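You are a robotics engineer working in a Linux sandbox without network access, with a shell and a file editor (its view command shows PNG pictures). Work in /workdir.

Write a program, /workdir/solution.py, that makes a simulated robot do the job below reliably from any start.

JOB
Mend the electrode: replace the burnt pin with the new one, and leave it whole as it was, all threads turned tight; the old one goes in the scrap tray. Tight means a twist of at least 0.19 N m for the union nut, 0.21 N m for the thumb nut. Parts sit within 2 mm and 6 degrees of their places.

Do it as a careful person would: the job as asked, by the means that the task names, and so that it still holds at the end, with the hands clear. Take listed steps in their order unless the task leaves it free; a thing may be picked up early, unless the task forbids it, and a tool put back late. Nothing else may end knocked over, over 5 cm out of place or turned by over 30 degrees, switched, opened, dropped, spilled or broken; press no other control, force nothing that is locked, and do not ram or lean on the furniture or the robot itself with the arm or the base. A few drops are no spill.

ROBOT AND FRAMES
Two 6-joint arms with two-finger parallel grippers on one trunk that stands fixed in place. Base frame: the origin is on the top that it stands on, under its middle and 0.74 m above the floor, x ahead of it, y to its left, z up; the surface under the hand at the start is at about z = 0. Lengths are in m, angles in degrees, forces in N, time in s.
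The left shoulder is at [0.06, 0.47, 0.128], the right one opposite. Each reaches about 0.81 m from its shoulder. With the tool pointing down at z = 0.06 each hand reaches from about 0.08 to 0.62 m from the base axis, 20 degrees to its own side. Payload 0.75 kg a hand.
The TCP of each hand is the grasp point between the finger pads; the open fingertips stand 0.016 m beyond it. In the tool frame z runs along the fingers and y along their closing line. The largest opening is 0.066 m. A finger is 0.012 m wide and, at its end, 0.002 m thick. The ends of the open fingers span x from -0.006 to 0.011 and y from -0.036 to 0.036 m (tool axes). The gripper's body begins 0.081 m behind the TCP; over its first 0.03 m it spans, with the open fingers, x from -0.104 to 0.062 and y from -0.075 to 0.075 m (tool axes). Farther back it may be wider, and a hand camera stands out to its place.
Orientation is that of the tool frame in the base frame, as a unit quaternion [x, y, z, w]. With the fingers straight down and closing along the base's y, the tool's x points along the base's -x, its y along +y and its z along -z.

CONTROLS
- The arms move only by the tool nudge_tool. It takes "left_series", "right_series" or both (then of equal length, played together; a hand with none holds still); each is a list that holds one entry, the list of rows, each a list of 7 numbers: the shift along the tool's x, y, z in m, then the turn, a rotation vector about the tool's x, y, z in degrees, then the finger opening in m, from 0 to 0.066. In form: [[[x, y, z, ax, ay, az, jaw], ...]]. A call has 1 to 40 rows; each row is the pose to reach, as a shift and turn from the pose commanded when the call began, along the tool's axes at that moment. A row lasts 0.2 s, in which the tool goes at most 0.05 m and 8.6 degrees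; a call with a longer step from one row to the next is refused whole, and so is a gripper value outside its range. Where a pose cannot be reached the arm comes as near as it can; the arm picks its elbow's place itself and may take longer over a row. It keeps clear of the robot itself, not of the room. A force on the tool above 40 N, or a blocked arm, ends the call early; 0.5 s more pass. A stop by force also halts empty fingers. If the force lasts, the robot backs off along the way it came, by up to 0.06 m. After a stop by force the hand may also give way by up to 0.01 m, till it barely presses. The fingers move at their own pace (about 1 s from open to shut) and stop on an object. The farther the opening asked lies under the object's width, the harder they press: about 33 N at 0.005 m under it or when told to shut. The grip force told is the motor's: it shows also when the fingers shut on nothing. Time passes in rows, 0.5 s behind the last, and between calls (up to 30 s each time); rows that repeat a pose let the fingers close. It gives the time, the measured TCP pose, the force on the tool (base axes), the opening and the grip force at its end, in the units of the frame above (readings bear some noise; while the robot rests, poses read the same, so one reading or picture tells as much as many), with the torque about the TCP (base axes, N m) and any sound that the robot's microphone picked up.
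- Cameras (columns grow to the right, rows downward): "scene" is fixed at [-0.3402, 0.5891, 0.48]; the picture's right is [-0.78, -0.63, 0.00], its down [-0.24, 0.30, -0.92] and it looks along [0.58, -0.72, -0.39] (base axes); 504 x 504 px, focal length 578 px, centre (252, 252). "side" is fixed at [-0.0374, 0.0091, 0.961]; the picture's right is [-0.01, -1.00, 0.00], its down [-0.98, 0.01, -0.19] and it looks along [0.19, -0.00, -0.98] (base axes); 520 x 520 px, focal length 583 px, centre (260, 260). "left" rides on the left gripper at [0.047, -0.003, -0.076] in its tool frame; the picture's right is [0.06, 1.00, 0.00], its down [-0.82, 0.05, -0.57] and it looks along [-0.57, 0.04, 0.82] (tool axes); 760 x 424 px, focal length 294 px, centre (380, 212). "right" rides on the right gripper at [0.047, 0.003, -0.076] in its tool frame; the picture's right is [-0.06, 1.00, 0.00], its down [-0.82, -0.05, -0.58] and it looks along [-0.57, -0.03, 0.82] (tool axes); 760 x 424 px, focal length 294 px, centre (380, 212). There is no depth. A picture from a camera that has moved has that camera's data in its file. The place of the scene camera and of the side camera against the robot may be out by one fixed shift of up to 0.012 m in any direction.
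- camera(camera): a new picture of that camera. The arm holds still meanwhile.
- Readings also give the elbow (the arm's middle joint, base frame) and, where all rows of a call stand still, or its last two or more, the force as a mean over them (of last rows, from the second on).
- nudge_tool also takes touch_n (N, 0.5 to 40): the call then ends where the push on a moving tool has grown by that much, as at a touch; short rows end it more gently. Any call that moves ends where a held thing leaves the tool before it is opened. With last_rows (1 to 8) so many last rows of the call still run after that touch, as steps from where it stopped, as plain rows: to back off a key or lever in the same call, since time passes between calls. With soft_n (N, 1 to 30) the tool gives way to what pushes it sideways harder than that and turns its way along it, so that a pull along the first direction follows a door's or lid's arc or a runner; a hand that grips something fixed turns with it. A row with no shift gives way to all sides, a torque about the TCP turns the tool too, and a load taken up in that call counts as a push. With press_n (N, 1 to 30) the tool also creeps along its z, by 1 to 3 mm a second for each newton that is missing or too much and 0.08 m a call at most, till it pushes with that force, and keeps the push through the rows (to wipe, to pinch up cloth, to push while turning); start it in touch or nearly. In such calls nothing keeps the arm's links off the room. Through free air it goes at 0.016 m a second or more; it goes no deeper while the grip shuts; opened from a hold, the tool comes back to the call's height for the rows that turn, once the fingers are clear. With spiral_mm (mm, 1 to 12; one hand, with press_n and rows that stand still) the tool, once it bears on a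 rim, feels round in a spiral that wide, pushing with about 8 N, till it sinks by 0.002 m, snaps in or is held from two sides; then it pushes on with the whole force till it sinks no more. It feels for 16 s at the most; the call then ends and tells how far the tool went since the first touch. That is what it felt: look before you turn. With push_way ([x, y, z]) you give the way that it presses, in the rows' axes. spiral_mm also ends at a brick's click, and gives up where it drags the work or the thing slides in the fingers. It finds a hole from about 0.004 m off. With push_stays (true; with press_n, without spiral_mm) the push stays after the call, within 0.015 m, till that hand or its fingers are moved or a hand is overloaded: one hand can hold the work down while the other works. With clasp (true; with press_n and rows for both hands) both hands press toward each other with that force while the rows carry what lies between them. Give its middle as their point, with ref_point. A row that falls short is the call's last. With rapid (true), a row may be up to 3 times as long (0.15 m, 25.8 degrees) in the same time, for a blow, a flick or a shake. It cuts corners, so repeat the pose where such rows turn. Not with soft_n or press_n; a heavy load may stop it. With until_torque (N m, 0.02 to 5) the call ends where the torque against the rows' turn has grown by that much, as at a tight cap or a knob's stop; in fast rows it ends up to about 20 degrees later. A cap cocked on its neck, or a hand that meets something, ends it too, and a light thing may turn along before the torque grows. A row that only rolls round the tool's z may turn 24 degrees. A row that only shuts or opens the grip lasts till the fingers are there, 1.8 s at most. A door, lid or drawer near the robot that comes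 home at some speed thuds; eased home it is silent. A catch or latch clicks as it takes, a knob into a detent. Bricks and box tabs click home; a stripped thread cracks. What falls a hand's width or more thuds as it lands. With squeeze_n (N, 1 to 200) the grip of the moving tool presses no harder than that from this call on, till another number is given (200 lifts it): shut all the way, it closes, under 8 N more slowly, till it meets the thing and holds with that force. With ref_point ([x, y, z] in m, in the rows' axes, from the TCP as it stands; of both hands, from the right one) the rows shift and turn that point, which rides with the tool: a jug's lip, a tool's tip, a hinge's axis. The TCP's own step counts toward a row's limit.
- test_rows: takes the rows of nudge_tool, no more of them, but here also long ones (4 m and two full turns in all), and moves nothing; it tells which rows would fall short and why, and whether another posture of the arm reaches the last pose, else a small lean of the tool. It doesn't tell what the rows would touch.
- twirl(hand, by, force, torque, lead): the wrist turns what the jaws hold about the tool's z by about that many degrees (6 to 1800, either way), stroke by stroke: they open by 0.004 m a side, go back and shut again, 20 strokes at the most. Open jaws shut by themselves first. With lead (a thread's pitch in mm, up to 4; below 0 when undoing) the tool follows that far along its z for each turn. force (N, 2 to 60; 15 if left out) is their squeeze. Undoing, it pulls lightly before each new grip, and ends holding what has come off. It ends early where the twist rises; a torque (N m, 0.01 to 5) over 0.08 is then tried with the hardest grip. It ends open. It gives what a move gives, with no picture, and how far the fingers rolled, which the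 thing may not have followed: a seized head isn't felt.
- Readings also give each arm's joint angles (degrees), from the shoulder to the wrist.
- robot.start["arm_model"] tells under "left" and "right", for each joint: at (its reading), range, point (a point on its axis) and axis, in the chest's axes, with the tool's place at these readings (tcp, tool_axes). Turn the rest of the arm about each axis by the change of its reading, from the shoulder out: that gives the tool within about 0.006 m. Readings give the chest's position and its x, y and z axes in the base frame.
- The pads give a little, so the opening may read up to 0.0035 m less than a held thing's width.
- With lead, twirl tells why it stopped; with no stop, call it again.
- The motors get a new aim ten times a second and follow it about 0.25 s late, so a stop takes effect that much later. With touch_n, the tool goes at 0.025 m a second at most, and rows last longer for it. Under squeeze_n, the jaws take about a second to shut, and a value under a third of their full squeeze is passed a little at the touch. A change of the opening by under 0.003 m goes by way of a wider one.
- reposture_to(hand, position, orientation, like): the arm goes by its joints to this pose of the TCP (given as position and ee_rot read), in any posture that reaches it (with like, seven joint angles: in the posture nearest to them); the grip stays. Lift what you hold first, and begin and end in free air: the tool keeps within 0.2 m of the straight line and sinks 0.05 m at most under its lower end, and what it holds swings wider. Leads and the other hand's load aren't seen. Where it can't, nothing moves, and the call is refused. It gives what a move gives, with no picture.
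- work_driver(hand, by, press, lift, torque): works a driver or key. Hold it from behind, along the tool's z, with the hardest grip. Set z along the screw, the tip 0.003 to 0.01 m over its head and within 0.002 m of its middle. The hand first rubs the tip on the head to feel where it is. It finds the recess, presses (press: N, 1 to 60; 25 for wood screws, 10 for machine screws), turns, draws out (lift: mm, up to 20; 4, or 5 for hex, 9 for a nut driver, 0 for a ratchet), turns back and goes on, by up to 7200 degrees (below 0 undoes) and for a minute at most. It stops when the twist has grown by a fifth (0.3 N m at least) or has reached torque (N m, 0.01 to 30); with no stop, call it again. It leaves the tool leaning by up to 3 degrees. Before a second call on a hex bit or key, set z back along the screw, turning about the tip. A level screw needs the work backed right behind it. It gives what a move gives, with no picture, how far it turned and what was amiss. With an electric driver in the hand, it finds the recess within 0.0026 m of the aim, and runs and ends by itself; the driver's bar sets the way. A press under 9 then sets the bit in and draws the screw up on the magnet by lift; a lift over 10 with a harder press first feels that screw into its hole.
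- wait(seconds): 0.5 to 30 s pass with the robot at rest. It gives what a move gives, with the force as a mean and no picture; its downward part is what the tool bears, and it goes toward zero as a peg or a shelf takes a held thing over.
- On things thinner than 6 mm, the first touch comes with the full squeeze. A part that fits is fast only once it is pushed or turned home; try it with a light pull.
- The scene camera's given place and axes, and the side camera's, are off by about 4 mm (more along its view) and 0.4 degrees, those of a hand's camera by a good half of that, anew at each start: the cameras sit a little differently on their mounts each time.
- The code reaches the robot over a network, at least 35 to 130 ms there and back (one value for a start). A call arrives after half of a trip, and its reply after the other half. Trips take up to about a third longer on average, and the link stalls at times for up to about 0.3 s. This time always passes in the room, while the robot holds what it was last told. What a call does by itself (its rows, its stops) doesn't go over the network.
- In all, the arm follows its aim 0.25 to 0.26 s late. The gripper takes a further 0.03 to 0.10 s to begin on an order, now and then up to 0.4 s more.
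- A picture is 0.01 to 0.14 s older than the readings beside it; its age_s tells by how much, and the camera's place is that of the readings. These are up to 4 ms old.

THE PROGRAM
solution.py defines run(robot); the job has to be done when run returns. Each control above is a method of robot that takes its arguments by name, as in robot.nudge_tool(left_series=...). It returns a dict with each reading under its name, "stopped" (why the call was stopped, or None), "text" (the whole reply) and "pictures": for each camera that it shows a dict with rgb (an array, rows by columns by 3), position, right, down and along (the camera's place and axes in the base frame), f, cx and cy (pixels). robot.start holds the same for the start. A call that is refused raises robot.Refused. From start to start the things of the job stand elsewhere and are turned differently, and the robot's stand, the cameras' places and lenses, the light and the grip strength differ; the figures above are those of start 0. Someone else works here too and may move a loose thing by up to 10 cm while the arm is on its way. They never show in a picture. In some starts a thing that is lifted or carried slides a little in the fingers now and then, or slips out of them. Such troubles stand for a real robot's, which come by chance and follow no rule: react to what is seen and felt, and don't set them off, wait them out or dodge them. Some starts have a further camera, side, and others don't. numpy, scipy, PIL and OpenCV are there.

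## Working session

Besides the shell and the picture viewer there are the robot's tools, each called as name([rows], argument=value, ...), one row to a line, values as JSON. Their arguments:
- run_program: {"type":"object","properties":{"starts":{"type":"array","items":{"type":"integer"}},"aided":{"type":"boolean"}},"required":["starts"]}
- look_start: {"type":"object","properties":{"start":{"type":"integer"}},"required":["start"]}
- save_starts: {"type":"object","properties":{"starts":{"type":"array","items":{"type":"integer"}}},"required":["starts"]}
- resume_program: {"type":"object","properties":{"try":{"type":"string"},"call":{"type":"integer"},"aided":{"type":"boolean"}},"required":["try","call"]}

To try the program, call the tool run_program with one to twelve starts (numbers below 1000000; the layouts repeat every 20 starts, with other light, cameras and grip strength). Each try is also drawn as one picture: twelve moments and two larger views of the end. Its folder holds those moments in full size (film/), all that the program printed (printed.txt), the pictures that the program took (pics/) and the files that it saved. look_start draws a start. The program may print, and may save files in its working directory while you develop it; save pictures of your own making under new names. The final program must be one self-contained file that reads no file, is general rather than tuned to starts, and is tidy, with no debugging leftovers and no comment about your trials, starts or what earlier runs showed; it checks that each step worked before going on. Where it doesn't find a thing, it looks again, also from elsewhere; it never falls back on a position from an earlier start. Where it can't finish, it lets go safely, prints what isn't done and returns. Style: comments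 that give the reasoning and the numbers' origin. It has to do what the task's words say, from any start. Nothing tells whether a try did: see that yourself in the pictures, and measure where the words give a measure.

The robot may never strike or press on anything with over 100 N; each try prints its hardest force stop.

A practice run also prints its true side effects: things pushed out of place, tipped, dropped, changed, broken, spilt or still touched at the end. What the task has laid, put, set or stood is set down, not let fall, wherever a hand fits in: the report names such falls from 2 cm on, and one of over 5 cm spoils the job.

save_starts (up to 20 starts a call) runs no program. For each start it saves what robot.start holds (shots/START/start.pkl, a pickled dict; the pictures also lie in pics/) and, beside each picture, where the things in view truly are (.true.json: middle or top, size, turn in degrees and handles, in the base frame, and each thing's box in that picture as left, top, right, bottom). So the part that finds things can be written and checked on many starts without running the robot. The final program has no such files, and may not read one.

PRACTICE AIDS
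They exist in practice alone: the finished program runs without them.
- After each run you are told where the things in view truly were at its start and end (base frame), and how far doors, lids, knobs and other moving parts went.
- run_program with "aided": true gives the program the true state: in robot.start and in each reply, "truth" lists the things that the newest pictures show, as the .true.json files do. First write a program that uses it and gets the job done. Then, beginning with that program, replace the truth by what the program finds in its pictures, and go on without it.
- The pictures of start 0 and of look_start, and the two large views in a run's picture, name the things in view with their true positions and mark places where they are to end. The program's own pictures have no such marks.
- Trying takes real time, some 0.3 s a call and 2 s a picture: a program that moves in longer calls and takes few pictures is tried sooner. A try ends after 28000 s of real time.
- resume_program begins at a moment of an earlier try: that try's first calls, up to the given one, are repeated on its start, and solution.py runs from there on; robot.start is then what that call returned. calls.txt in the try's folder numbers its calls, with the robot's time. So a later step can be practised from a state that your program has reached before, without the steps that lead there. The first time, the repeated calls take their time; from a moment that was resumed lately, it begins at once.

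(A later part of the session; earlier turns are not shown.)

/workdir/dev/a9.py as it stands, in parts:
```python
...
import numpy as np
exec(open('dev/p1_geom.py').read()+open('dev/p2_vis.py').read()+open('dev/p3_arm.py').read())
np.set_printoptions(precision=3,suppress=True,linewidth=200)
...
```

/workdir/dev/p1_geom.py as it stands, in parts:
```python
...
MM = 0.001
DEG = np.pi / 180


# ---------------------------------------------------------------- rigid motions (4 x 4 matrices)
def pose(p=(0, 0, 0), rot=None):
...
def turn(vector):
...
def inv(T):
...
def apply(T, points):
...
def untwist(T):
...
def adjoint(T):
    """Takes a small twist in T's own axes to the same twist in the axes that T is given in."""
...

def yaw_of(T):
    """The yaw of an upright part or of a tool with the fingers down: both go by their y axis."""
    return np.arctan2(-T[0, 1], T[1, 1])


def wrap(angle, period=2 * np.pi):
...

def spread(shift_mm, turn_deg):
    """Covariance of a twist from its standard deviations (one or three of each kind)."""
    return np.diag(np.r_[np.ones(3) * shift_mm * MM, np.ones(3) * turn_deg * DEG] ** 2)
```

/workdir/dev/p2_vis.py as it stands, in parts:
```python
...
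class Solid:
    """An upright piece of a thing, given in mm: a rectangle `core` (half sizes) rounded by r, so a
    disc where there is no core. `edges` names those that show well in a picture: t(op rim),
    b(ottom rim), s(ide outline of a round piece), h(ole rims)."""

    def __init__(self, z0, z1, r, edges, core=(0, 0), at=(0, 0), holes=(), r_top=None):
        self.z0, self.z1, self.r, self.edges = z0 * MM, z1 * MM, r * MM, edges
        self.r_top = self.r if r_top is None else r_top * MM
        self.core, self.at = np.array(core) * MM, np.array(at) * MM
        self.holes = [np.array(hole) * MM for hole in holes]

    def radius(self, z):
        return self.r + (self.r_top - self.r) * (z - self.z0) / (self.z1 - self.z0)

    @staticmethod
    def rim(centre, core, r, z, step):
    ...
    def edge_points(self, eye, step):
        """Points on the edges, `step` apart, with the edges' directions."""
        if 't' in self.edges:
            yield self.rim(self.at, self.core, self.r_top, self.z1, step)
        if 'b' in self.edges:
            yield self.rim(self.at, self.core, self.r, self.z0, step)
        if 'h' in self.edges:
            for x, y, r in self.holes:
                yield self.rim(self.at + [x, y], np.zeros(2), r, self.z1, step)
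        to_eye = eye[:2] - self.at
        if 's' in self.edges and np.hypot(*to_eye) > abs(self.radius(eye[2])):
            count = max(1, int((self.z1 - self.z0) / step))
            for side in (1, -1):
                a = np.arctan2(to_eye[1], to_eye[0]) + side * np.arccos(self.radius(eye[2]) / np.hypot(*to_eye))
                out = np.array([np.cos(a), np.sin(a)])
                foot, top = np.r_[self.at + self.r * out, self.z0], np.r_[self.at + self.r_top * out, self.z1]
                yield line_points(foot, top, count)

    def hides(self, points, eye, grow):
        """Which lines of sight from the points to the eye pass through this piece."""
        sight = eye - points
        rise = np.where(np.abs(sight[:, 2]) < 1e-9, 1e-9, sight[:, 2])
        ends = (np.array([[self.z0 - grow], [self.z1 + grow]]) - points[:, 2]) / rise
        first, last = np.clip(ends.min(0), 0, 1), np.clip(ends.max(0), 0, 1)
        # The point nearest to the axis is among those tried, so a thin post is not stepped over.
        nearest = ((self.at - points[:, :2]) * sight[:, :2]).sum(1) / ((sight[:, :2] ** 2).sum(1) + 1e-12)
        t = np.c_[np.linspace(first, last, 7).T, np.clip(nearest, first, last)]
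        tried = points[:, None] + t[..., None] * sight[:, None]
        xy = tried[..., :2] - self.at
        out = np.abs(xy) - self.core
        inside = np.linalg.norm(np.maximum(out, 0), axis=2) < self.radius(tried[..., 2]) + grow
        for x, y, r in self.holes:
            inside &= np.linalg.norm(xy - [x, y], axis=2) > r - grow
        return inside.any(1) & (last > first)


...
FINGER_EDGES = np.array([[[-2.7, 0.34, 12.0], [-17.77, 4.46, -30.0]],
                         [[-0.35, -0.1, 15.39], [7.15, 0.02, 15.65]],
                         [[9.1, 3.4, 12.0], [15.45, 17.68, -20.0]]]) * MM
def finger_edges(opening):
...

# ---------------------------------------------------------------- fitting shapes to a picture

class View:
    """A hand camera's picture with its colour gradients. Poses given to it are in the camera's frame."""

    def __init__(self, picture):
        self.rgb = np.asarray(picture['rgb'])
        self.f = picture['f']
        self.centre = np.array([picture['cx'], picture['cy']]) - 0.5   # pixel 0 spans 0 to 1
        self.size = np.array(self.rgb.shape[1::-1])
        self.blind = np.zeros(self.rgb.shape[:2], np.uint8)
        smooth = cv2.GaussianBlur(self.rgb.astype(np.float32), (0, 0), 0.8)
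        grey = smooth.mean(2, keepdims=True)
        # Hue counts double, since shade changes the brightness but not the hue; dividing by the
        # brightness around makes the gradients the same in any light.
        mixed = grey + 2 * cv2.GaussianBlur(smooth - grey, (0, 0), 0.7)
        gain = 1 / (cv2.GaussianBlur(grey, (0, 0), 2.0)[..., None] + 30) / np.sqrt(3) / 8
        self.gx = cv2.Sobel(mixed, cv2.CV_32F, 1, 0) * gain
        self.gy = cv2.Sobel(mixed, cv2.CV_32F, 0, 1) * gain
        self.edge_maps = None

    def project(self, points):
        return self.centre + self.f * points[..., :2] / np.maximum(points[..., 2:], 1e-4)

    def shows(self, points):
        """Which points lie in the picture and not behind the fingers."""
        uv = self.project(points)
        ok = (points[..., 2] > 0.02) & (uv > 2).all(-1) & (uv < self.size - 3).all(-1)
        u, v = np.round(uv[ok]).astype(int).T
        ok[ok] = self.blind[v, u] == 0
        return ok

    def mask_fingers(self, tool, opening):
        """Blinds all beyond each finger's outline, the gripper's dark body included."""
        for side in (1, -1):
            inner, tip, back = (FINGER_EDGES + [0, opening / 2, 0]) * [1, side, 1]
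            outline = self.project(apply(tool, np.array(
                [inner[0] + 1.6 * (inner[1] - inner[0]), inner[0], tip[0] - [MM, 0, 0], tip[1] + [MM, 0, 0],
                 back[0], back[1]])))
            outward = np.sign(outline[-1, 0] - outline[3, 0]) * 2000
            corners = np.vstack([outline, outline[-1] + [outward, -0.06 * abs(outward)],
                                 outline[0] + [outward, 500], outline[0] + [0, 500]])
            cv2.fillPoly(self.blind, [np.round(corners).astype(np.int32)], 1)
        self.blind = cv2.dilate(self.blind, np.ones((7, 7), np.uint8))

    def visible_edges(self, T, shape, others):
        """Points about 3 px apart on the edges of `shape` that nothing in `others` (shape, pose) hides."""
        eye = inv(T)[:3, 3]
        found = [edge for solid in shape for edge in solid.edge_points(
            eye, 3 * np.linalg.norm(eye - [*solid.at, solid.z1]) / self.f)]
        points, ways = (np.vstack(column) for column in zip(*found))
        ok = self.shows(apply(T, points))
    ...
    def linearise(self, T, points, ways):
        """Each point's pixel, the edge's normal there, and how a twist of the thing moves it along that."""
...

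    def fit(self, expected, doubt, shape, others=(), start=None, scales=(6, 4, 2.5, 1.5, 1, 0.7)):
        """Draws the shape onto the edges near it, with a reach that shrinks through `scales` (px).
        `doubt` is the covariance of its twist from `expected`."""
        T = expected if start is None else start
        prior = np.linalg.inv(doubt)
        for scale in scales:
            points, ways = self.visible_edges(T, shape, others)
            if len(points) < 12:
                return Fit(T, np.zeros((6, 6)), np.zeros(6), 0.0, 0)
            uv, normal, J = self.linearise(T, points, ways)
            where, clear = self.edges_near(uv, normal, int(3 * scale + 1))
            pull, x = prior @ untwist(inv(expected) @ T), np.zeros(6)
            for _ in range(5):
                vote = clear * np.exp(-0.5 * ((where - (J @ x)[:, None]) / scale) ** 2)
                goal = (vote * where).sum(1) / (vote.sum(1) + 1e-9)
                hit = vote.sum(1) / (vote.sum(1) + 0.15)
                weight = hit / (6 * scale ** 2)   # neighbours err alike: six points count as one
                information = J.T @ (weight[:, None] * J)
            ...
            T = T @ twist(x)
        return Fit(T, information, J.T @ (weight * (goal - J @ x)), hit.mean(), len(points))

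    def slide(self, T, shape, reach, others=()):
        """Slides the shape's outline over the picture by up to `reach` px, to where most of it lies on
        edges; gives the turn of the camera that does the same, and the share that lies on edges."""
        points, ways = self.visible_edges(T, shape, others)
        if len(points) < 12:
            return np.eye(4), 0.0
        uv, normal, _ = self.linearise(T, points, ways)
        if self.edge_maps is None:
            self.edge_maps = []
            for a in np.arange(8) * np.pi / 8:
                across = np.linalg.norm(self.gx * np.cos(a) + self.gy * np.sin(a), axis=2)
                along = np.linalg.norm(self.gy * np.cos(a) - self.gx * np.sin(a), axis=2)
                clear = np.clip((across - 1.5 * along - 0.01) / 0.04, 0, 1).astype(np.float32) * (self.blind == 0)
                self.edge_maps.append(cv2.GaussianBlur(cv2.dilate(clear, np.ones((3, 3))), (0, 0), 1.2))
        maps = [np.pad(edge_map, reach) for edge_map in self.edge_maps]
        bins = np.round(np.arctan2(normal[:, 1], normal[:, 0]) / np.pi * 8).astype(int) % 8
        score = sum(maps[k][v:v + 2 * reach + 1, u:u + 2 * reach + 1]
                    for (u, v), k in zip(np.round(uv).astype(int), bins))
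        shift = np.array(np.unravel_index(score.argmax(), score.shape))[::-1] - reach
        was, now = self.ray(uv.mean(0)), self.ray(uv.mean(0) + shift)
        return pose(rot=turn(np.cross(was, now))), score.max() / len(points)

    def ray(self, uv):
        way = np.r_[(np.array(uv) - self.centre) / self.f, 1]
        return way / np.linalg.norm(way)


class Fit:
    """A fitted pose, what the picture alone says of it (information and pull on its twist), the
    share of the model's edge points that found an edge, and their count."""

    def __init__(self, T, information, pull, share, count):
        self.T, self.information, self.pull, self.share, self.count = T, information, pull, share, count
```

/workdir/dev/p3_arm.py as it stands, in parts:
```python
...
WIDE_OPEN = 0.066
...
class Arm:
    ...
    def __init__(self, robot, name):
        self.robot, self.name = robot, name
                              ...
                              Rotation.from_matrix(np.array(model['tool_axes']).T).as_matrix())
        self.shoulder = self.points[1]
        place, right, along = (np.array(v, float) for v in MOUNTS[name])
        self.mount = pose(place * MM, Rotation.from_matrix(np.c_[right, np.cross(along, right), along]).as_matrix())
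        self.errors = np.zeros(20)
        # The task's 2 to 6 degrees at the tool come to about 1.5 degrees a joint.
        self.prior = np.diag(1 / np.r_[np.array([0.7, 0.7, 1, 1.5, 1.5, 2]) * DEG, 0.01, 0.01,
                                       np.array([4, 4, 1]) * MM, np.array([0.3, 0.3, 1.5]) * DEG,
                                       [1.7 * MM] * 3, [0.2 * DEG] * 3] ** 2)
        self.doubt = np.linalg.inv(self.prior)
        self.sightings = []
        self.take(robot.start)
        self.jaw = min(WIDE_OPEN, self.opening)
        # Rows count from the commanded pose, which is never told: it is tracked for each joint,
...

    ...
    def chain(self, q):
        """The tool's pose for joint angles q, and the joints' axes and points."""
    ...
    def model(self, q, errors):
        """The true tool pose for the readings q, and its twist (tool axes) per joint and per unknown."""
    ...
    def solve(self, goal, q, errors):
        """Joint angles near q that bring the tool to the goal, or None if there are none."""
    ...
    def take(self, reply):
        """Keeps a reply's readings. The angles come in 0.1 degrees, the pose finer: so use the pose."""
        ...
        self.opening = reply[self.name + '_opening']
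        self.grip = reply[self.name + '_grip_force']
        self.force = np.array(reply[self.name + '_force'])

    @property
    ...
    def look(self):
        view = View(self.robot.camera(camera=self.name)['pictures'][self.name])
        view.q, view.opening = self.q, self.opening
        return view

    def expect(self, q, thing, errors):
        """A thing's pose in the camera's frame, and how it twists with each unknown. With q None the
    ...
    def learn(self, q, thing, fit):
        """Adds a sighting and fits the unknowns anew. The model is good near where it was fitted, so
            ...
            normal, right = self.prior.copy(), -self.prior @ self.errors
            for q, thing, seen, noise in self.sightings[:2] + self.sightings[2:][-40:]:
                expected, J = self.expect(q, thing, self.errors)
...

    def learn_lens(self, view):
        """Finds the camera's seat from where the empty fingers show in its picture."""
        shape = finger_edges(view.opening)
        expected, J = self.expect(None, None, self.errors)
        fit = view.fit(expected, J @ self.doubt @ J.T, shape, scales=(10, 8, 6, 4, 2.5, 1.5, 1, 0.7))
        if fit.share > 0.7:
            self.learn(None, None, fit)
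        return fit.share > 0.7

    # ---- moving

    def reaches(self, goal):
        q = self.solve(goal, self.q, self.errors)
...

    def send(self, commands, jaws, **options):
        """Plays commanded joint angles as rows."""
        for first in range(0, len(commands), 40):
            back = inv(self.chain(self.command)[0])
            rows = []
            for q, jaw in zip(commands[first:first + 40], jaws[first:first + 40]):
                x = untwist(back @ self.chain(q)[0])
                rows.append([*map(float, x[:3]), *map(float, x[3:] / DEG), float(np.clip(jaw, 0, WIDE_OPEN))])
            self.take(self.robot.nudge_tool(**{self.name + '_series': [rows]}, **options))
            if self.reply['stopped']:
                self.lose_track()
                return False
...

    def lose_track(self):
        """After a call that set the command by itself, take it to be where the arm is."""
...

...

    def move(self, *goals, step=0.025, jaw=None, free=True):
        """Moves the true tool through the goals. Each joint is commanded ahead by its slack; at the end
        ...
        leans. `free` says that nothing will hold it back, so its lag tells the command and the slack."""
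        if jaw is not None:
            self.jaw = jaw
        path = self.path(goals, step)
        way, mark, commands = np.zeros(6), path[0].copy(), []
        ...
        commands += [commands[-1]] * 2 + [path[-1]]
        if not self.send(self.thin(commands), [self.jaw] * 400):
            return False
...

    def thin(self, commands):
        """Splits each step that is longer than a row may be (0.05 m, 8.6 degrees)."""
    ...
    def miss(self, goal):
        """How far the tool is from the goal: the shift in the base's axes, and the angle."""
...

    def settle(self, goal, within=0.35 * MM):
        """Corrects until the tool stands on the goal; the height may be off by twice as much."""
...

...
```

View /tmp/m.png

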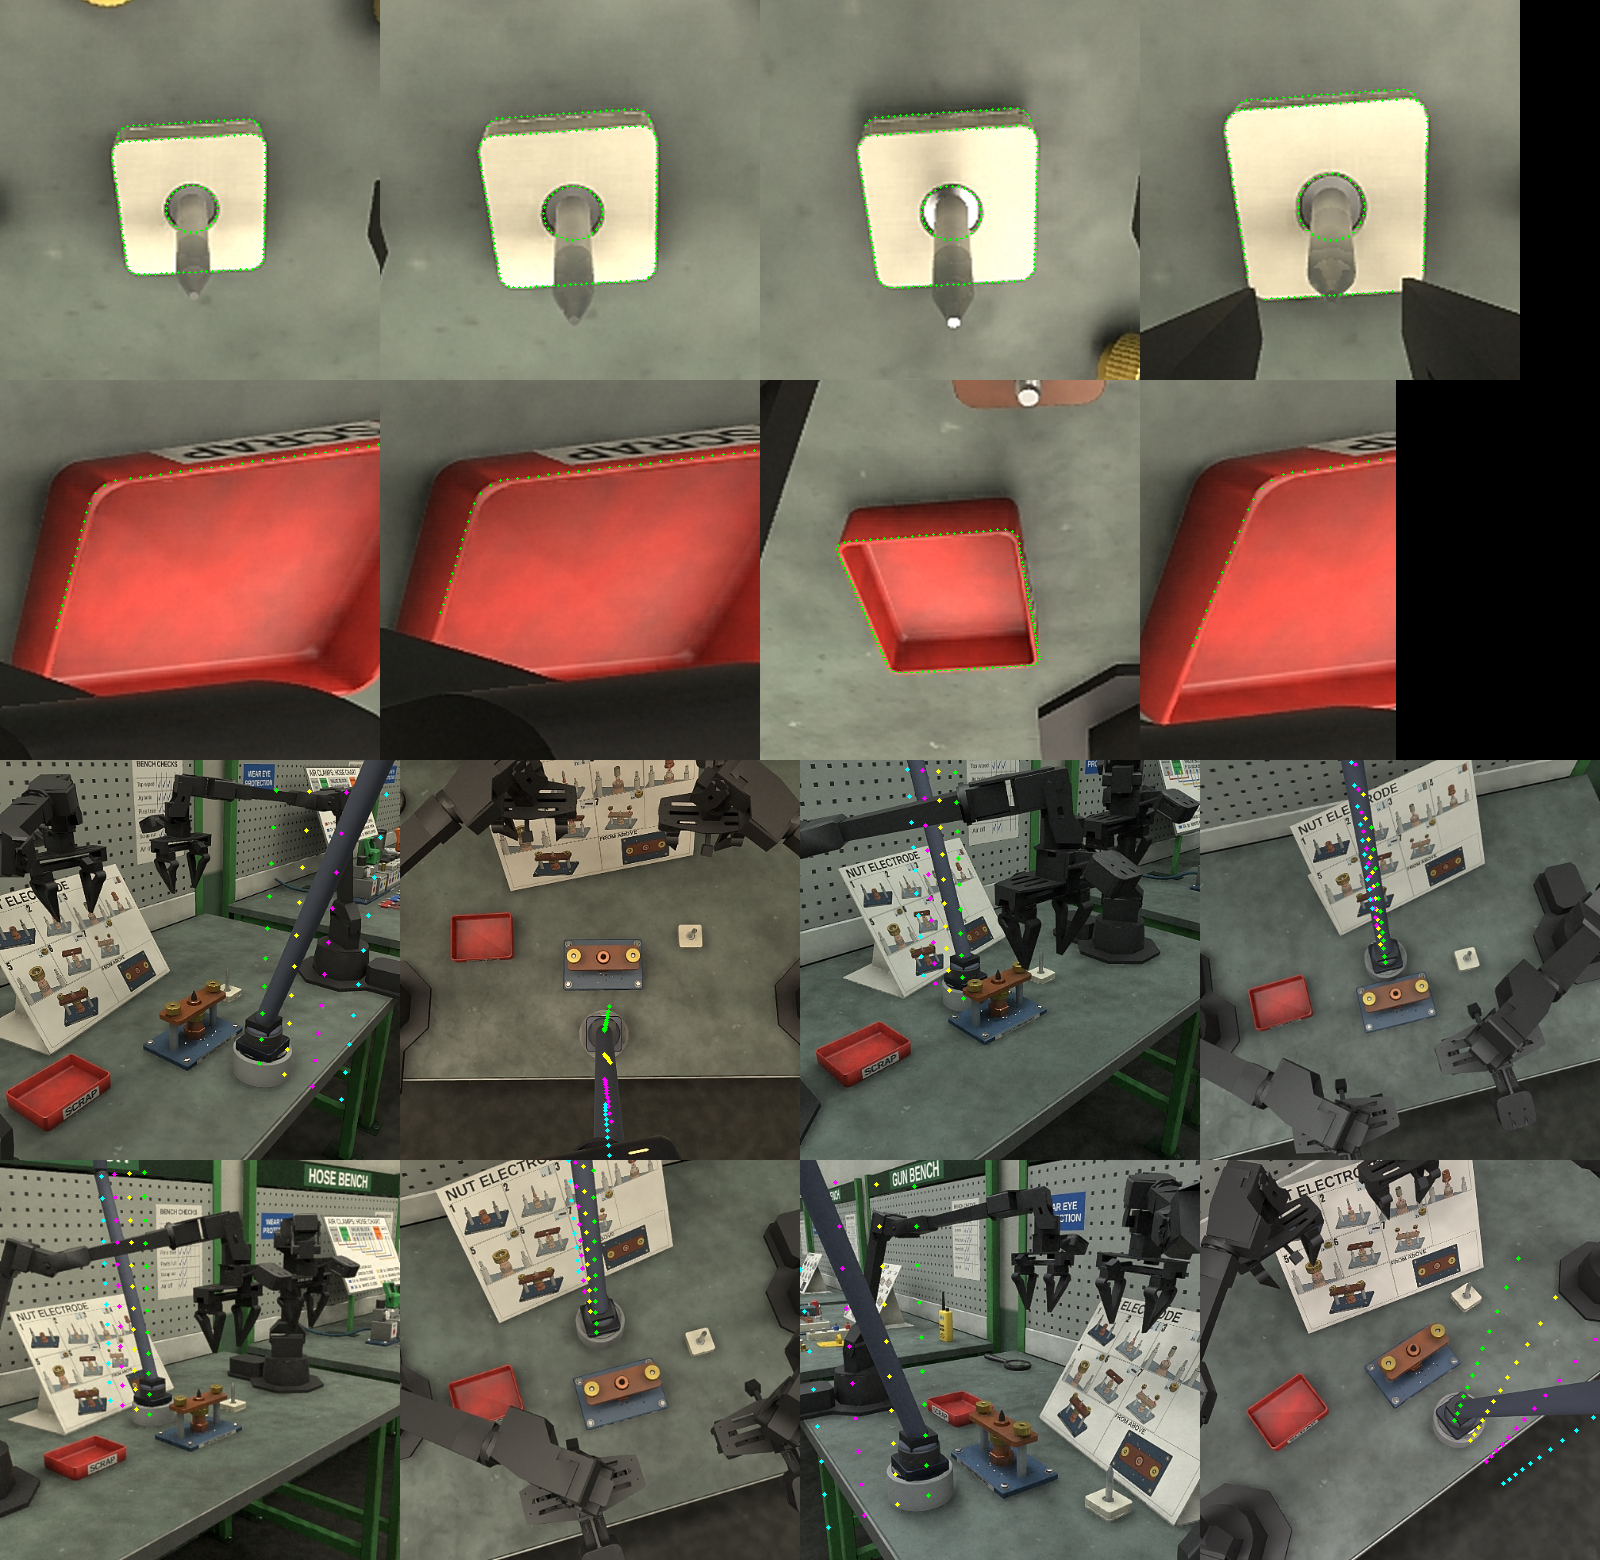

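```bash
cd /workdir; df -h . | tail -1; cp -r dev /tmp/dev_backup_1; python3 - <<'E'
s=open('dev/p1_geom.py').read()
s=s.replace("DEG = np.pi / 180\n","DEG = np.pi / 180\nUP = np.array([0.0, 0.0, 1.0])\n")
s=s.replace('''def yaw_of(T):''','''def raised(T, height):
    return pose(height * UP) @ T


def tilt_of(T):
    return np.arccos(np.clip(T[2, 2], -1, 1))


def yaw_of(T):''')
s=s.replace('''def spread(shift_mm, turn_deg):
    """Covariance of a twist from its standard deviations (one or three of each kind)."""
    return np.diag(np.r_[np.ones(3) * shift_mm * MM, np.ones(3) * turn_deg * DEG] ** 2)
''','''def spread(shift_mm, turn_deg, of=np.eye(4)):
    """Covariance of a twist of the pose `of`, from standard deviations (one or three of each kind)
    along the axes that the pose is given in."""
    axes = adjoint(pose(rot=of[:3, :3]))
    return axes.T @ np.diag(np.r_[np.ones(3) * shift_mm * MM, np.ones(3) * turn_deg * DEG] ** 2) @ axes
''')
open('dev/p1_geom.py','w').write(s)

s=open('dev/p2_vis.py').read()
s=s.replace('''    b(ottom rim), s(ide outline of a round piece), h(ole rims)."""

    def __init__(self, z0, z1, r, edges, core=(0, 0), at=(0, 0), holes=(), r_top=None):
        self.z0, self.z1, self.r, self.edges = z0 * MM, z1 * MM, r * MM, edges
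''','''    b(ottom rim), s(ide outline of a round piece), h(ole rims on top), u(nderside hole rims)."""

    def __init__(self, z0, z1, r, edges, core=(0, 0), at=(0, 0), holes=(), r_top=None, hollow=False):
        self.z0, self.z1, self.r, self.edges, self.hollow = z0 * MM, z1 * MM, r * MM, edges, hollow
''')
s=s.replace('''        if 'h' in self.edges:
            for x, y, r in self.holes:
                yield self.rim(self.at + [x, y], np.zeros(2), r, self.z1, step)
''','''        for kind, z in (('h', self.z1), ('u', self.z0)):
            if kind in self.edges:
                for x, y, r in self.holes:
                    yield self.rim(self.at + [x, y], np.zeros(2), r, z, step)
''')
s=s.replace('''    def hides(self, points, eye, grow):
        """Which lines of sight from the points to the eye pass through this piece."""
''','''    def cloud(self):
        """Points all over the piece, close enough that a finger can't slip between them."""
        levels = np.linspace(self.z0, self.z1, int((self.z1 - self.z0) / 0.012) + 2)
        points = [self.rim(self.at, self.core, self.radius(z), z, 0.004)[0] for z in levels]
        if not self.hollow:
            x, y = np.meshgrid(*(np.linspace(-half, half, int(half / 0.003) + 1) for half in self.core))
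            points.append(np.c_[x.ravel(), y.ravel(), np.full(x.size, self.z1)] + [*self.at, 0])
        return np.vstack(points)

    def hides(self, points, eye, grow):
        """Which lines of sight from the points to the eye pass through this piece."""
        if self.hollow:
            return np.zeros(len(points), bool)
''')
s=s.replace('''        self.edge_maps = None

''','''        self.edge_maps = None

    def edgy(self, above):
        """The pixels where the colour changes faster than `above`."""
        return (self.gx ** 2 + self.gy ** 2).sum(2) > above ** 2

    def tinted(self, tint):
        """The pixels whose hue lies in the range `tint` (degrees), and that are clearly coloured."""
        hue, saturation, _ = cv2.split(cv2.cvtColor(cv2.blur(self.rgb, (3, 3)) / np.float32(255), cv2.COLOR_RGB2HSV))
        return ((hue - tint[0]) % 360 < tint[1] - tint[0]) & (saturation > 0.38)

    def outline(self, points, grow=0):
        """The pixels inside the hull of the points."""
        mask = np.zeros_like(self.blind)
        points = points[points[:, 2] > 0.01]
        if len(points) > 2:
            hull = cv2.convexHull(np.clip(self.project(points), -3000, 3000).round().astype(np.int32))
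            cv2.fillConvexPoly(mask, hull, 1)
            if grow:
                cv2.polylines(mask, [hull], True, 1, 2 * grow)
        return mask > 0

    def patches(self, mask, radius, least):
        """The middles of the patches of about that radius (px) that the mask fills by the share `least`."""
        small = cv2.resize((mask & (self.blind == 0)).astype(np.float32), None, fx=0.25, fy=0.25,
                           interpolation=cv2.INTER_AREA)
        filled = cv2.GaussianBlur(small, (0, 0), radius / 6, borderType=cv2.BORDER_CONSTANT)
        side = int(radius / 4) * 2 + 3
        v, u = np.nonzero((filled == cv2.dilate(filled, np.ones((side, side)))) & (filled > least))
        return (np.c_[u, v] * 4 + 1.5)[np.argsort(-filled[v, u])]

''')
i=s.index('    def slide(self'); j=s.index('    def ray(self')
s=s[:i]+'''    def slide(self, T, shape, reach, others=()):
        """Slides the shape's outline over the picture by up to `reach` px, to where most of it lies on
        edges. The pose is turned about the camera to match."""
        points, ways = self.visible_edges(T, shape, others)
        if len(points) < 12:
            return Fit(T)
        uv, normal, _ = self.linearise(T, points, ways)
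        if self.edge_maps is None:
            self.edge_maps = []
            for a in np.arange(8) * np.pi / 8:
                across = np.linalg.norm(self.gx * np.cos(a) + self.gy * np.sin(a), axis=2)
                along = np.linalg.norm(self.gy * np.cos(a) - self.gx * np.sin(a), axis=2)
                clear = np.clip((across - 1.5 * along - 0.01) / 0.04, 0, 1).astype(np.float32) * (self.blind == 0)
                clear = cv2.GaussianBlur(cv2.dilate(clear, np.ones((3, 3))), (0, 0), 1.2)
                self.edge_maps.append(np.pad(clear, FARTHEST_SLIDE))
        reach = int(min(reach, FARTHEST_SLIDE))
        bins = np.round(np.arctan2(normal[:, 1], normal[:, 0]) / np.pi * 8).astype(int) % 8
        score = sum(self.edge_maps[k][v - reach:v + reach + 1, u - reach:u + reach + 1]
                    for (u, v), k in zip(np.round(uv).astype(int) + FARTHEST_SLIDE, bins))
        shift = np.array(np.unravel_index(score.argmax(), score.shape))[::-1] - reach
        was, now = self.ray(uv.mean(0)), self.ray(uv.mean(0) + shift)
        return Fit(pose(rot=turn(np.cross(was, now))) @ T, score.max() / len(points), len(points))

    def match(self, expected, doubt, shape, others=()):
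        """Fits the shape; where the doubt is more than the fit can bridge, it is first slid into place."""
        blur = self.f * np.sqrt(np.linalg.eigvalsh(doubt[:3, :3]).max()) / np.linalg.norm(expected[:3, 3])
        start = self.slide(expected, shape, 3 * blur, others).T if blur > 3 else expected
        return self.fit(expected, doubt, shape, others, start, (5, 3, 2, 1.4, 1, 0.7)[0 if blur > 8 else 1:])

'''+s[j:]
s=s.replace("return Fit(T, np.zeros((6, 6)), np.zeros(6), 0.0, 0)","return Fit(T)")
s=s.replace("return Fit(T, information, J.T @ (weight * (goal - J @ x)), hit.mean(), len(points))","return Fit(T, hit.mean(), len(points), information, J.T @ (weight * (goal - J @ x)))")
s=s.replace("def fit(self, expected, doubt, shape, others=(), start=None, scales=(6, 4, 2.5, 1.5, 1, 0.7)):","def fit(self, expected, doubt, shape, others, start, scales):")
s=s.replace("        T = expected if start is None else start\n        prior = np.linalg.inv(doubt)\n","        T, prior = start, np.linalg.inv(doubt)\n")
i=s.index('class Fit:')
s=s[:i]+'''class Fit:
    """A fitted pose, the share of the model's edge points that found an edge, their count, and what
    the picture alone says of the pose (information and pull on its twist)."""

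    def __init__(self, T, share=0.0, count=0, information=np.zeros((6, 6)), pull=np.zeros(6)):
        self.T, self.share, self.count, self.information, self.pull = T, share, count, information, pull
        # Of two poses, the better one explains more edges without asking for some that aren't there.
        self.score = count * (share - 0.45)


'''
s=s.replace('''# ---------------------------------------------------------------- fitting shapes to a picture
''','''# ---------------------------------------------------------------- fitting shapes to a picture

FARTHEST_SLIDE = 48   # px: 9 degrees of the camera's view, more than the hand is ever read wrong

''')
open('dev/p2_vis.py','w').write(s)

s=open('dev/p3_arm.py').read()
s=s.replace('''        # The task's 2 to 6 degrees at the tool come to about 1.5 degrees a joint.
''','''        # The task's 2 to 6 degrees at the tool come to about 1.5 degrees a joint. The stand is loose
        # along the bench, because the jig's place is fixed from a first, rough sighting.
''')
s=s.replace("np.array([4, 4, 1]) * MM, np.array([0.3, 0.3, 1.5]) * DEG,","np.array([25, 25, 1]) * MM, np.array([0.3, 0.3, 4]) * DEG,")
s=s.replace('''        self.sightings = []
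''','''        self.sightings = []
        self.holding, self.in_hand = None, None
''')
s=s.replace('''        self.shoulder = self.points[1]
''','''        self.shoulder = self.points[1]
        self.side = np.sign(self.shoulder[1])
''')
s=s.replace('''        self.grip = reply[self.name + '_grip_force']
        self.force = np.array(reply[self.name + '_force'])
''','''        self.torque = reply[self.name + '_wrist_torque'][2]
''')
s=s.replace('''        view.q, view.opening = self.q, self.opening
        return view
''','''        view.arm, view.q, view.opening = self, self.q, self.opening
        if all(q is not None for q, *_ in self.sightings) and not self.holding:
            self.learn_lens(view)
        view.mask_fingers(inv(self.lens), self.opening)
        return view

    def camera(self, view):
        """Where the camera stood for this picture, by all that has been learnt up to now."""
        return self.model(view.q, self.errors)[0] @ self.lens
''')
s=s.replace('''            for q, thing, seen, noise in self.sightings[:2] + self.sightings[2:][-40:]:''','''            for q, thing, seen, noise in self.sightings[:6] + self.sightings[6:][-24:]:''')
s=s.replace('''        shape = finger_edges(view.opening)
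        expected, J = self.expect(None, None, self.errors)
        fit = view.fit(expected, J @ self.doubt @ J.T, shape, scales=(10, 8, 6, 4, 2.5, 1.5, 1, 0.7))
        if fit.share > 0.7:
            self.learn(None, None, fit)
        return fit.share > 0.7
''','''        expected, J = self.expect(None, None, self.errors)
        fit = view.fit(expected, J @ self.doubt @ J.T, finger_edges(view.opening), (), expected,
                       (10, 8, 6, 4, 2.5, 1.5, 1, 0.7))
        if fit.share > 0.75:
            self.learn(None, None, fit)
''')
i=s.index('    def reaches(self'); j=s.index('    def lose_track')
s=s[:i]+'''    def posture(self, goal):
        """Joint angles for the goal with the wrist bent down and clear of all stops, or None."""
        q = np.r_[self.q[:3], 0, 80 * DEG, 0]
        q[5] = wrap(yaw_of(self.chain(q)[0]) - yaw_of(goal))
        q = self.solve(goal, q, self.errors)
        if q is not None:
            q[5] = wrap(q[5])
            # Nearly stretched (elbow under 25 degrees) or with a straight wrist, small moves of the tool
            # take large ones of the joints.
            if (np.abs(q - self.limits.mean(1)) < np.ptp(self.limits, axis=1) / 2 - 6 * DEG).all() \\
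                    and q[2] > 25 * DEG and q[4] > 15 * DEG:
                return q
        return None

    def play(self, rows, **options):
        """Plays rows and tells whether they ran to their end."""
        self.take(self.robot.nudge_tool(**{self.name + '_series': [np.array(rows, float).tolist()]}, **options))
        if self.reply['stopped']:
            self.lose_track()
        return not self.reply['stopped']

    def send(self, commands, **options):
        """Plays commanded joint angles as rows."""
        for first in range(0, len(commands), 40):
            back = inv(self.chain(self.command)[0])
            steps = [untwist(back @ self.chain(q)[0]) for q in commands[first:first + 40]]
            # A turn of more than 180 degrees in one call would come out the short way round.
            if not self.play([[*x[:3], *x[3:] / DEG, self.jaw] for x in steps], **options):
                return False
            self.command = commands[first:first + 40][-1].copy()
        return True

'''+s[j:]
s=s.replace('''        for first in range(0, len(commands), 40):
            back = inv(self.chain(self.command)[0])
            steps = [untwist(back @ self.chain(q)[0]) for q in commands[first:first + 40]]
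            # A turn of more than 180 degrees in one call would come out the short way round.
            if not self.play([[*x[:3], *x[3:] / DEG, self.jaw] for x in steps], **options):
                return False
            self.command = commands[first:first + 40][-1].copy()
        return True
''','''        while commands:
            back, rows = inv(self.chain(self.command)[0]), []
            for q in commands[:40]:
                x = untwist(back @ self.chain(q)[0])
                if np.linalg.norm(x[3:]) > 165 * DEG:   # past a half turn the rotation vector would flip
                    break
                rows.append([*x[:3], *x[3:] / DEG, self.jaw])
            if not self.play(rows, **options):
                return False
            self.command, commands = commands[len(rows) - 1].copy(), commands[len(rows):]
        return True
''')
s=s.replace("    def move(self, *goals, step=0.025, jaw=None, free=True):","    def move(self, *goals, step=0.025, free=True, **options):")
s=s.replace('''        if jaw is not None:
            self.jaw = jaw
        path = self.path''','''        path = self.path''')
s=s.replace("if not self.send(self.thin(commands), [self.jaw] * 400):","if not self.send(self.thin(commands), **options):")
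i=s.index('    def settle(self')
s=s[:i]+'''    def settle(self, goal, within=0.5 * MM):
        """Corrects until the tool stands on the goal; the height may be off by twice as much."""
        for _ in range(5):
            shift, angle = self.miss(goal)
            if np.hypot(*shift[:2]) < within and abs(shift[2]) < 2 * within and angle < within / MM * DEG:
                return
            self.move(goal)

    def set_jaw(self, jaw):
        self.jaw = min(jaw, WIDE_OPEN)
        self.play([[0, 0, 0, 0, 0, 0, self.jaw]] * 2)

    def roll(self, angle, jaw, rise=0.0, rate=23 * DEG, **options):
        """Sets the jaw, then turns the last joint alone (clockwise from above if positive), rising along
        the tool's axis as a nut does on its thread."""
        self.jaw = jaw
        shares = np.linspace(0, 1, int(abs(angle) / rate) + 2)
        if not self.play([[0, 0, -rise * share, 0, 0, angle * share / DEG, jaw] for share in shares], **options):
            return False
        self.command = self.solve(self.chain(self.command)[0] @ pose(-rise * UP), self.command, np.zeros(20))
        self.command = self.command + [0, 0, 0, 0, 0, angle]
        return True


'''
open('dev/p3_arm.py','w').write(s)
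E
cat > dev/p4_things.py <<'E'
# ---------------------------------------------------------------- the things of the job

# Hues in degrees. The bench and the steel parts have too little colour to count as any of them.
BROWN, BRASS, RED = (8, 32), (33, 62), (-15, 9)


class Thing:
    """A thing with its shape, its pose T (None while unknown), its tint, the tilts in degrees that it
    can rest at, and the turn after which it looks the same (0 if it is round)."""

    def __init__(self, name, shape, tint=None, rests=(0,), period=0, T=None):
        self.name, self.shape, self.tint, self.rests, self.period, self.T = name, shape, tint, rests, period, T
        self.clouds = [solid.cloud() for solid in shape]
        self.cloud = np.vstack(self.clouds)
        self.low, self.high = self.cloud.min(0), self.cloud.max(0)
        self.middle = (self.low + self.high) / 2
        self.size = np.linalg.norm(self.high - self.middle)

    @property
    def place(self):
        return apply(self.T, self.middle)

    def resting(self, xy, floor, rot):
        """Its pose when it lies turned by rot on a floor of that height, with its middle over xy."""
        return pose([*(xy[:2] - (rot @ self.middle)[:2]), floor - (self.cloud @ rot[2]).min()], rot)

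    def turns(self, tilt):
        """The ways it can be turned at this tilt, close enough for a fit to bridge the gaps."""
        period = self.period if tilt % 180 == 0 else 360
        return [turn(yaw * DEG * UP) @ turn([0, tilt * DEG, 0])
                for yaw in np.arange(0, max(period, 1), 10 if self.size > 0.03 else 20)]


class Part(Thing):
    """A part of the electrode. In mm: its seat on the jig (x, z), the height at which its foot comes
    free of the rest, its width between the fingers, the TCP's height over its foot for a grip from
    above, and the height of the place to grip it by when it has fallen over. A nut has a thread:
    its pitch in mm and the number of turns."""

    def __init__(self, name, shape, tint, rests, seat, free, width, grip, belly, thread=None, period=0):
        super().__init__(name, shape, tint, rests, period)
        self.seat = pose([seat[0] * MM, 0, seat[1] * MM])
        self.free, self.width, self.grip, self.belly = free * MM, width * MM, grip * MM, belly * MM
        self.pitch, self.turns_on = (thread[0] * MM, thread[1]) if thread else (0, 0)
        # Where it comes to rest when it is dropped into place: a nut on the start of its thread.
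        self.loose = raised(self.seat, self.pitch * self.turns_on)
        self.jaw = min(self.width + 0.014, WIDE_OPEN)


# All sizes are in mm, measured from hand camera pictures taken from several sides. The jig's frame is on
# the bench under the electrode's axis, with x along the plate.
STUDS = (58, -58)
PLATE_TOP, TRAY_FLOOR, HOLDER_FLOOR = 10 * MM, 4 * MM, 4 * MM
JIG = ([Solid(0, 9.3, 1.5, 'tb', core=(84, 54)), Solid(10, 26, 21, ''), Solid(26, 59.9, 14.9, 'th', holes=[(0, 0, 8.9)])]
       + [Solid(10, 11, 7.4, 't', at=(x, y)) for x in (-75, 75) for y in (-45, 45)]
       + [Solid(10, 72, 8, 'tbs', at=(x, 0)) for x in STUDS] + [Solid(72, 96.8, 3.9, 't', at=(x, 0), r_top=3) for x in STUDS])
TRAY = [Solid(0, 3.9, 8, '', core=(57, 42)), Solid(0, 27.5, 8, 't', core=(57, 42), hollow=True)]
HOLDER = [Solid(0, 16, 5, 'tbh', core=(20, 20), holes=[(0, 0, 8.8)])]
PIN = [Solid(0, 10, 8, 'tbs'), Solid(10, 56, 5, 's'), Solid(56, 66, 5, 'st', r_top=1.2)]
SLEEVE = [Solid(0, 24, 8, 'tbshu', holes=[(0, 0, 5.45)])]
FACE = [Solid(0, 3.6, 14.75, 'tbsu', holes=[(0, 0, 8.9)]), Solid(3.6, 27.8, 11.9, 'tbsh', holes=[(0, 0, 5.75)])]
UNION_NUT = [Solid(0, 12, 20.7, 'bsu', holes=[(0, 0, 15.4)]), Solid(12, 17.9, 20.7, 'tshu', holes=[(0, 0, 12.8)])]
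GUARD = [Solid(0, 9.6, 6.9, 'tbh', core=(65, 18), holes=[(0, 0, 14.2)] + [(x, 0, 4.8) for x in STUDS])]
THUMB_NUT = [Solid(0, 6, 8.9, 'tbsu', holes=[(0, 0, 4.4)]), Solid(6, 17.9, 13.7, 'tbsh', holes=[(0, 0, 4.4)])]
# The robot's trunk: a foot, and a pole that leans back by 0.42 m a metre.
MAST = [Solid(0, 50, 48, ''), Solid(50, 95, 40, '')] + [
    Solid(z, z + 30, 22, '', at=(-0.42 * (z - 75), 0)) for z in range(95, 400, 30)]


# ---------------------------------------------------------------- room for the hand

TIP = 0.0155                            # the fingertips' z in the tool's frame
PAD = np.array([0.003, 0.0, 0.0115])    # the middle of the pads near the tips, which is where they bear
# The gripper's body as the task gives it, drawn out backward to take in the wrist, and the camera.
HAND_BOXES = np.array([[[-104, -75, -200], [62, 75, -81]], [[30, -25, -110], [70, 25, -62]]]) * MM


def box_gap(points, low, high):
    return np.maximum(low - points, points - high).max(1).min(initial=1)


def corners(low, high):
    return np.stack(np.meshgrid(*np.c_[low, high]), -1).reshape(-1, 3)


def hand_gap(tool, jaw, points):
    """How near the hand comes to the points or to the bench. The fingertips are meant to come close to
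    the bench, so they count as 10 mm farther from it than they are."""
    points = apply(inv(tool), points)
    x, y, z = points.T
    back = np.clip(TIP - z, 0, 0.09)   # the fingers widen from their tips by the slopes of FINGER_EDGES
    fingers = np.max([-0.001 - 0.37 * back - x, x - 0.0085 - 0.2 * back, z - TIP, -0.081 - z,
                      jaw / 2 - np.abs(y), np.abs(y) - jaw / 2 - 0.002 - 0.45 * back], axis=0)
    tips = apply(tool, corners([-0.001, -jaw / 2, TIP], [0.0085, jaw / 2, TIP]))
    return min(fingers.min(initial=1), tips[:, 2].min() + 0.01,
               *(min(box_gap(points, *box), apply(tool, corners(*box))[:, 2].min()) for box in HAND_BOXES))


class Bench:
    """A map of where the bench is bare, in cells of 5 mm."""

    CELL, LOW, HIGH = 0.005, np.array([-0.3, -0.55]), np.array([0.6, 0.55])

    def __init__(self, views, things):
        x, y = np.meshgrid(*(np.arange(a, b, self.CELL) for a, b in zip(self.LOW, self.HIGH)), indexing='ij')
        self.cells = np.stack([x, y, 0 * x], -1)
        bare = np.zeros(x.shape, np.uint8)
        for view in views:
            seen = apply(inv(view.arm.camera(view)), self.cells)
            ok = view.shows(seen)
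            u, v = view.project(seen[ok]).round().astype(int).T
            bare[ok] |= self.bare_pixels(view)[v, u]
        # Under the known things the bench is taken to go on, since they are reckoned with by their shapes.
        for thing in things:
            points = apply(thing.T, thing.cloud)
            hull = cv2.convexHull(np.stack(self.index(points[points[:, 2] < 0.1])[::-1], 1).astype(np.int32))
            cv2.fillConvexPoly(bare, hull, 1)
            cv2.polylines(bare, [hull], True, 1, 5)
        bare = cv2.morphologyEx(bare, cv2.MORPH_CLOSE, np.ones((5, 5), np.uint8))
        self.room = cv2.distanceTransform(bare, cv2.DIST_L2, 5) * self.CELL
        # What else stands there is of unknown height. It is taken to rise from its border by 2 in 1,
        # a little steeper than the leaflet leans.
        heights = np.minimum(2 * cv2.distanceTransform(1 - bare, cv2.DIST_L2, 5) * self.CELL, 0.27)
        slope = (self.cells + heights[..., None] * UP)[::3, ::3].reshape(-1, 3)
        self.cloud = slope[(slope[:, 2] > 0) & (slope[:, 2] < 0.27)]

    @staticmethod
    def bare_pixels(view):
        """The bench is the picture's largest patch without edges, and any other of the same colour."""
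        smooth = ~cv2.dilate(view.edgy(0.035).astype(np.uint8), np.ones((3, 3))).astype(bool) & (view.blind == 0)
        _, labels, stats, _ = cv2.connectedComponentsWithStats(smooth.astype(np.uint8), connectivity=4)
        large = [k for k in np.argsort(-stats[:, cv2.CC_STAT_AREA]) if k and stats[k, cv2.CC_STAT_AREA] > 1500]
        colours = np.log([view.rgb[labels == k].mean(0) + 1 for k in large])
        return np.isin(labels, [k for k, colour in zip(large, colours)
                                if np.abs(colour - colours[0]).max() < 0.25 and np.ptp(colour - colours[0]) < 0.04])

    def index(self, points):
        return tuple(np.clip(((points[:, :2] - self.LOW) / self.CELL).round().astype(int),
                             0, np.array(self.cells.shape[:2]) - 1).T)

    def room_at(self, points):
        """How far the points are from the border of the bare bench."""
        return self.room[self.index(points)]


E
```

```text
/dev/vda        252G  1.9G   80G   3% /
```

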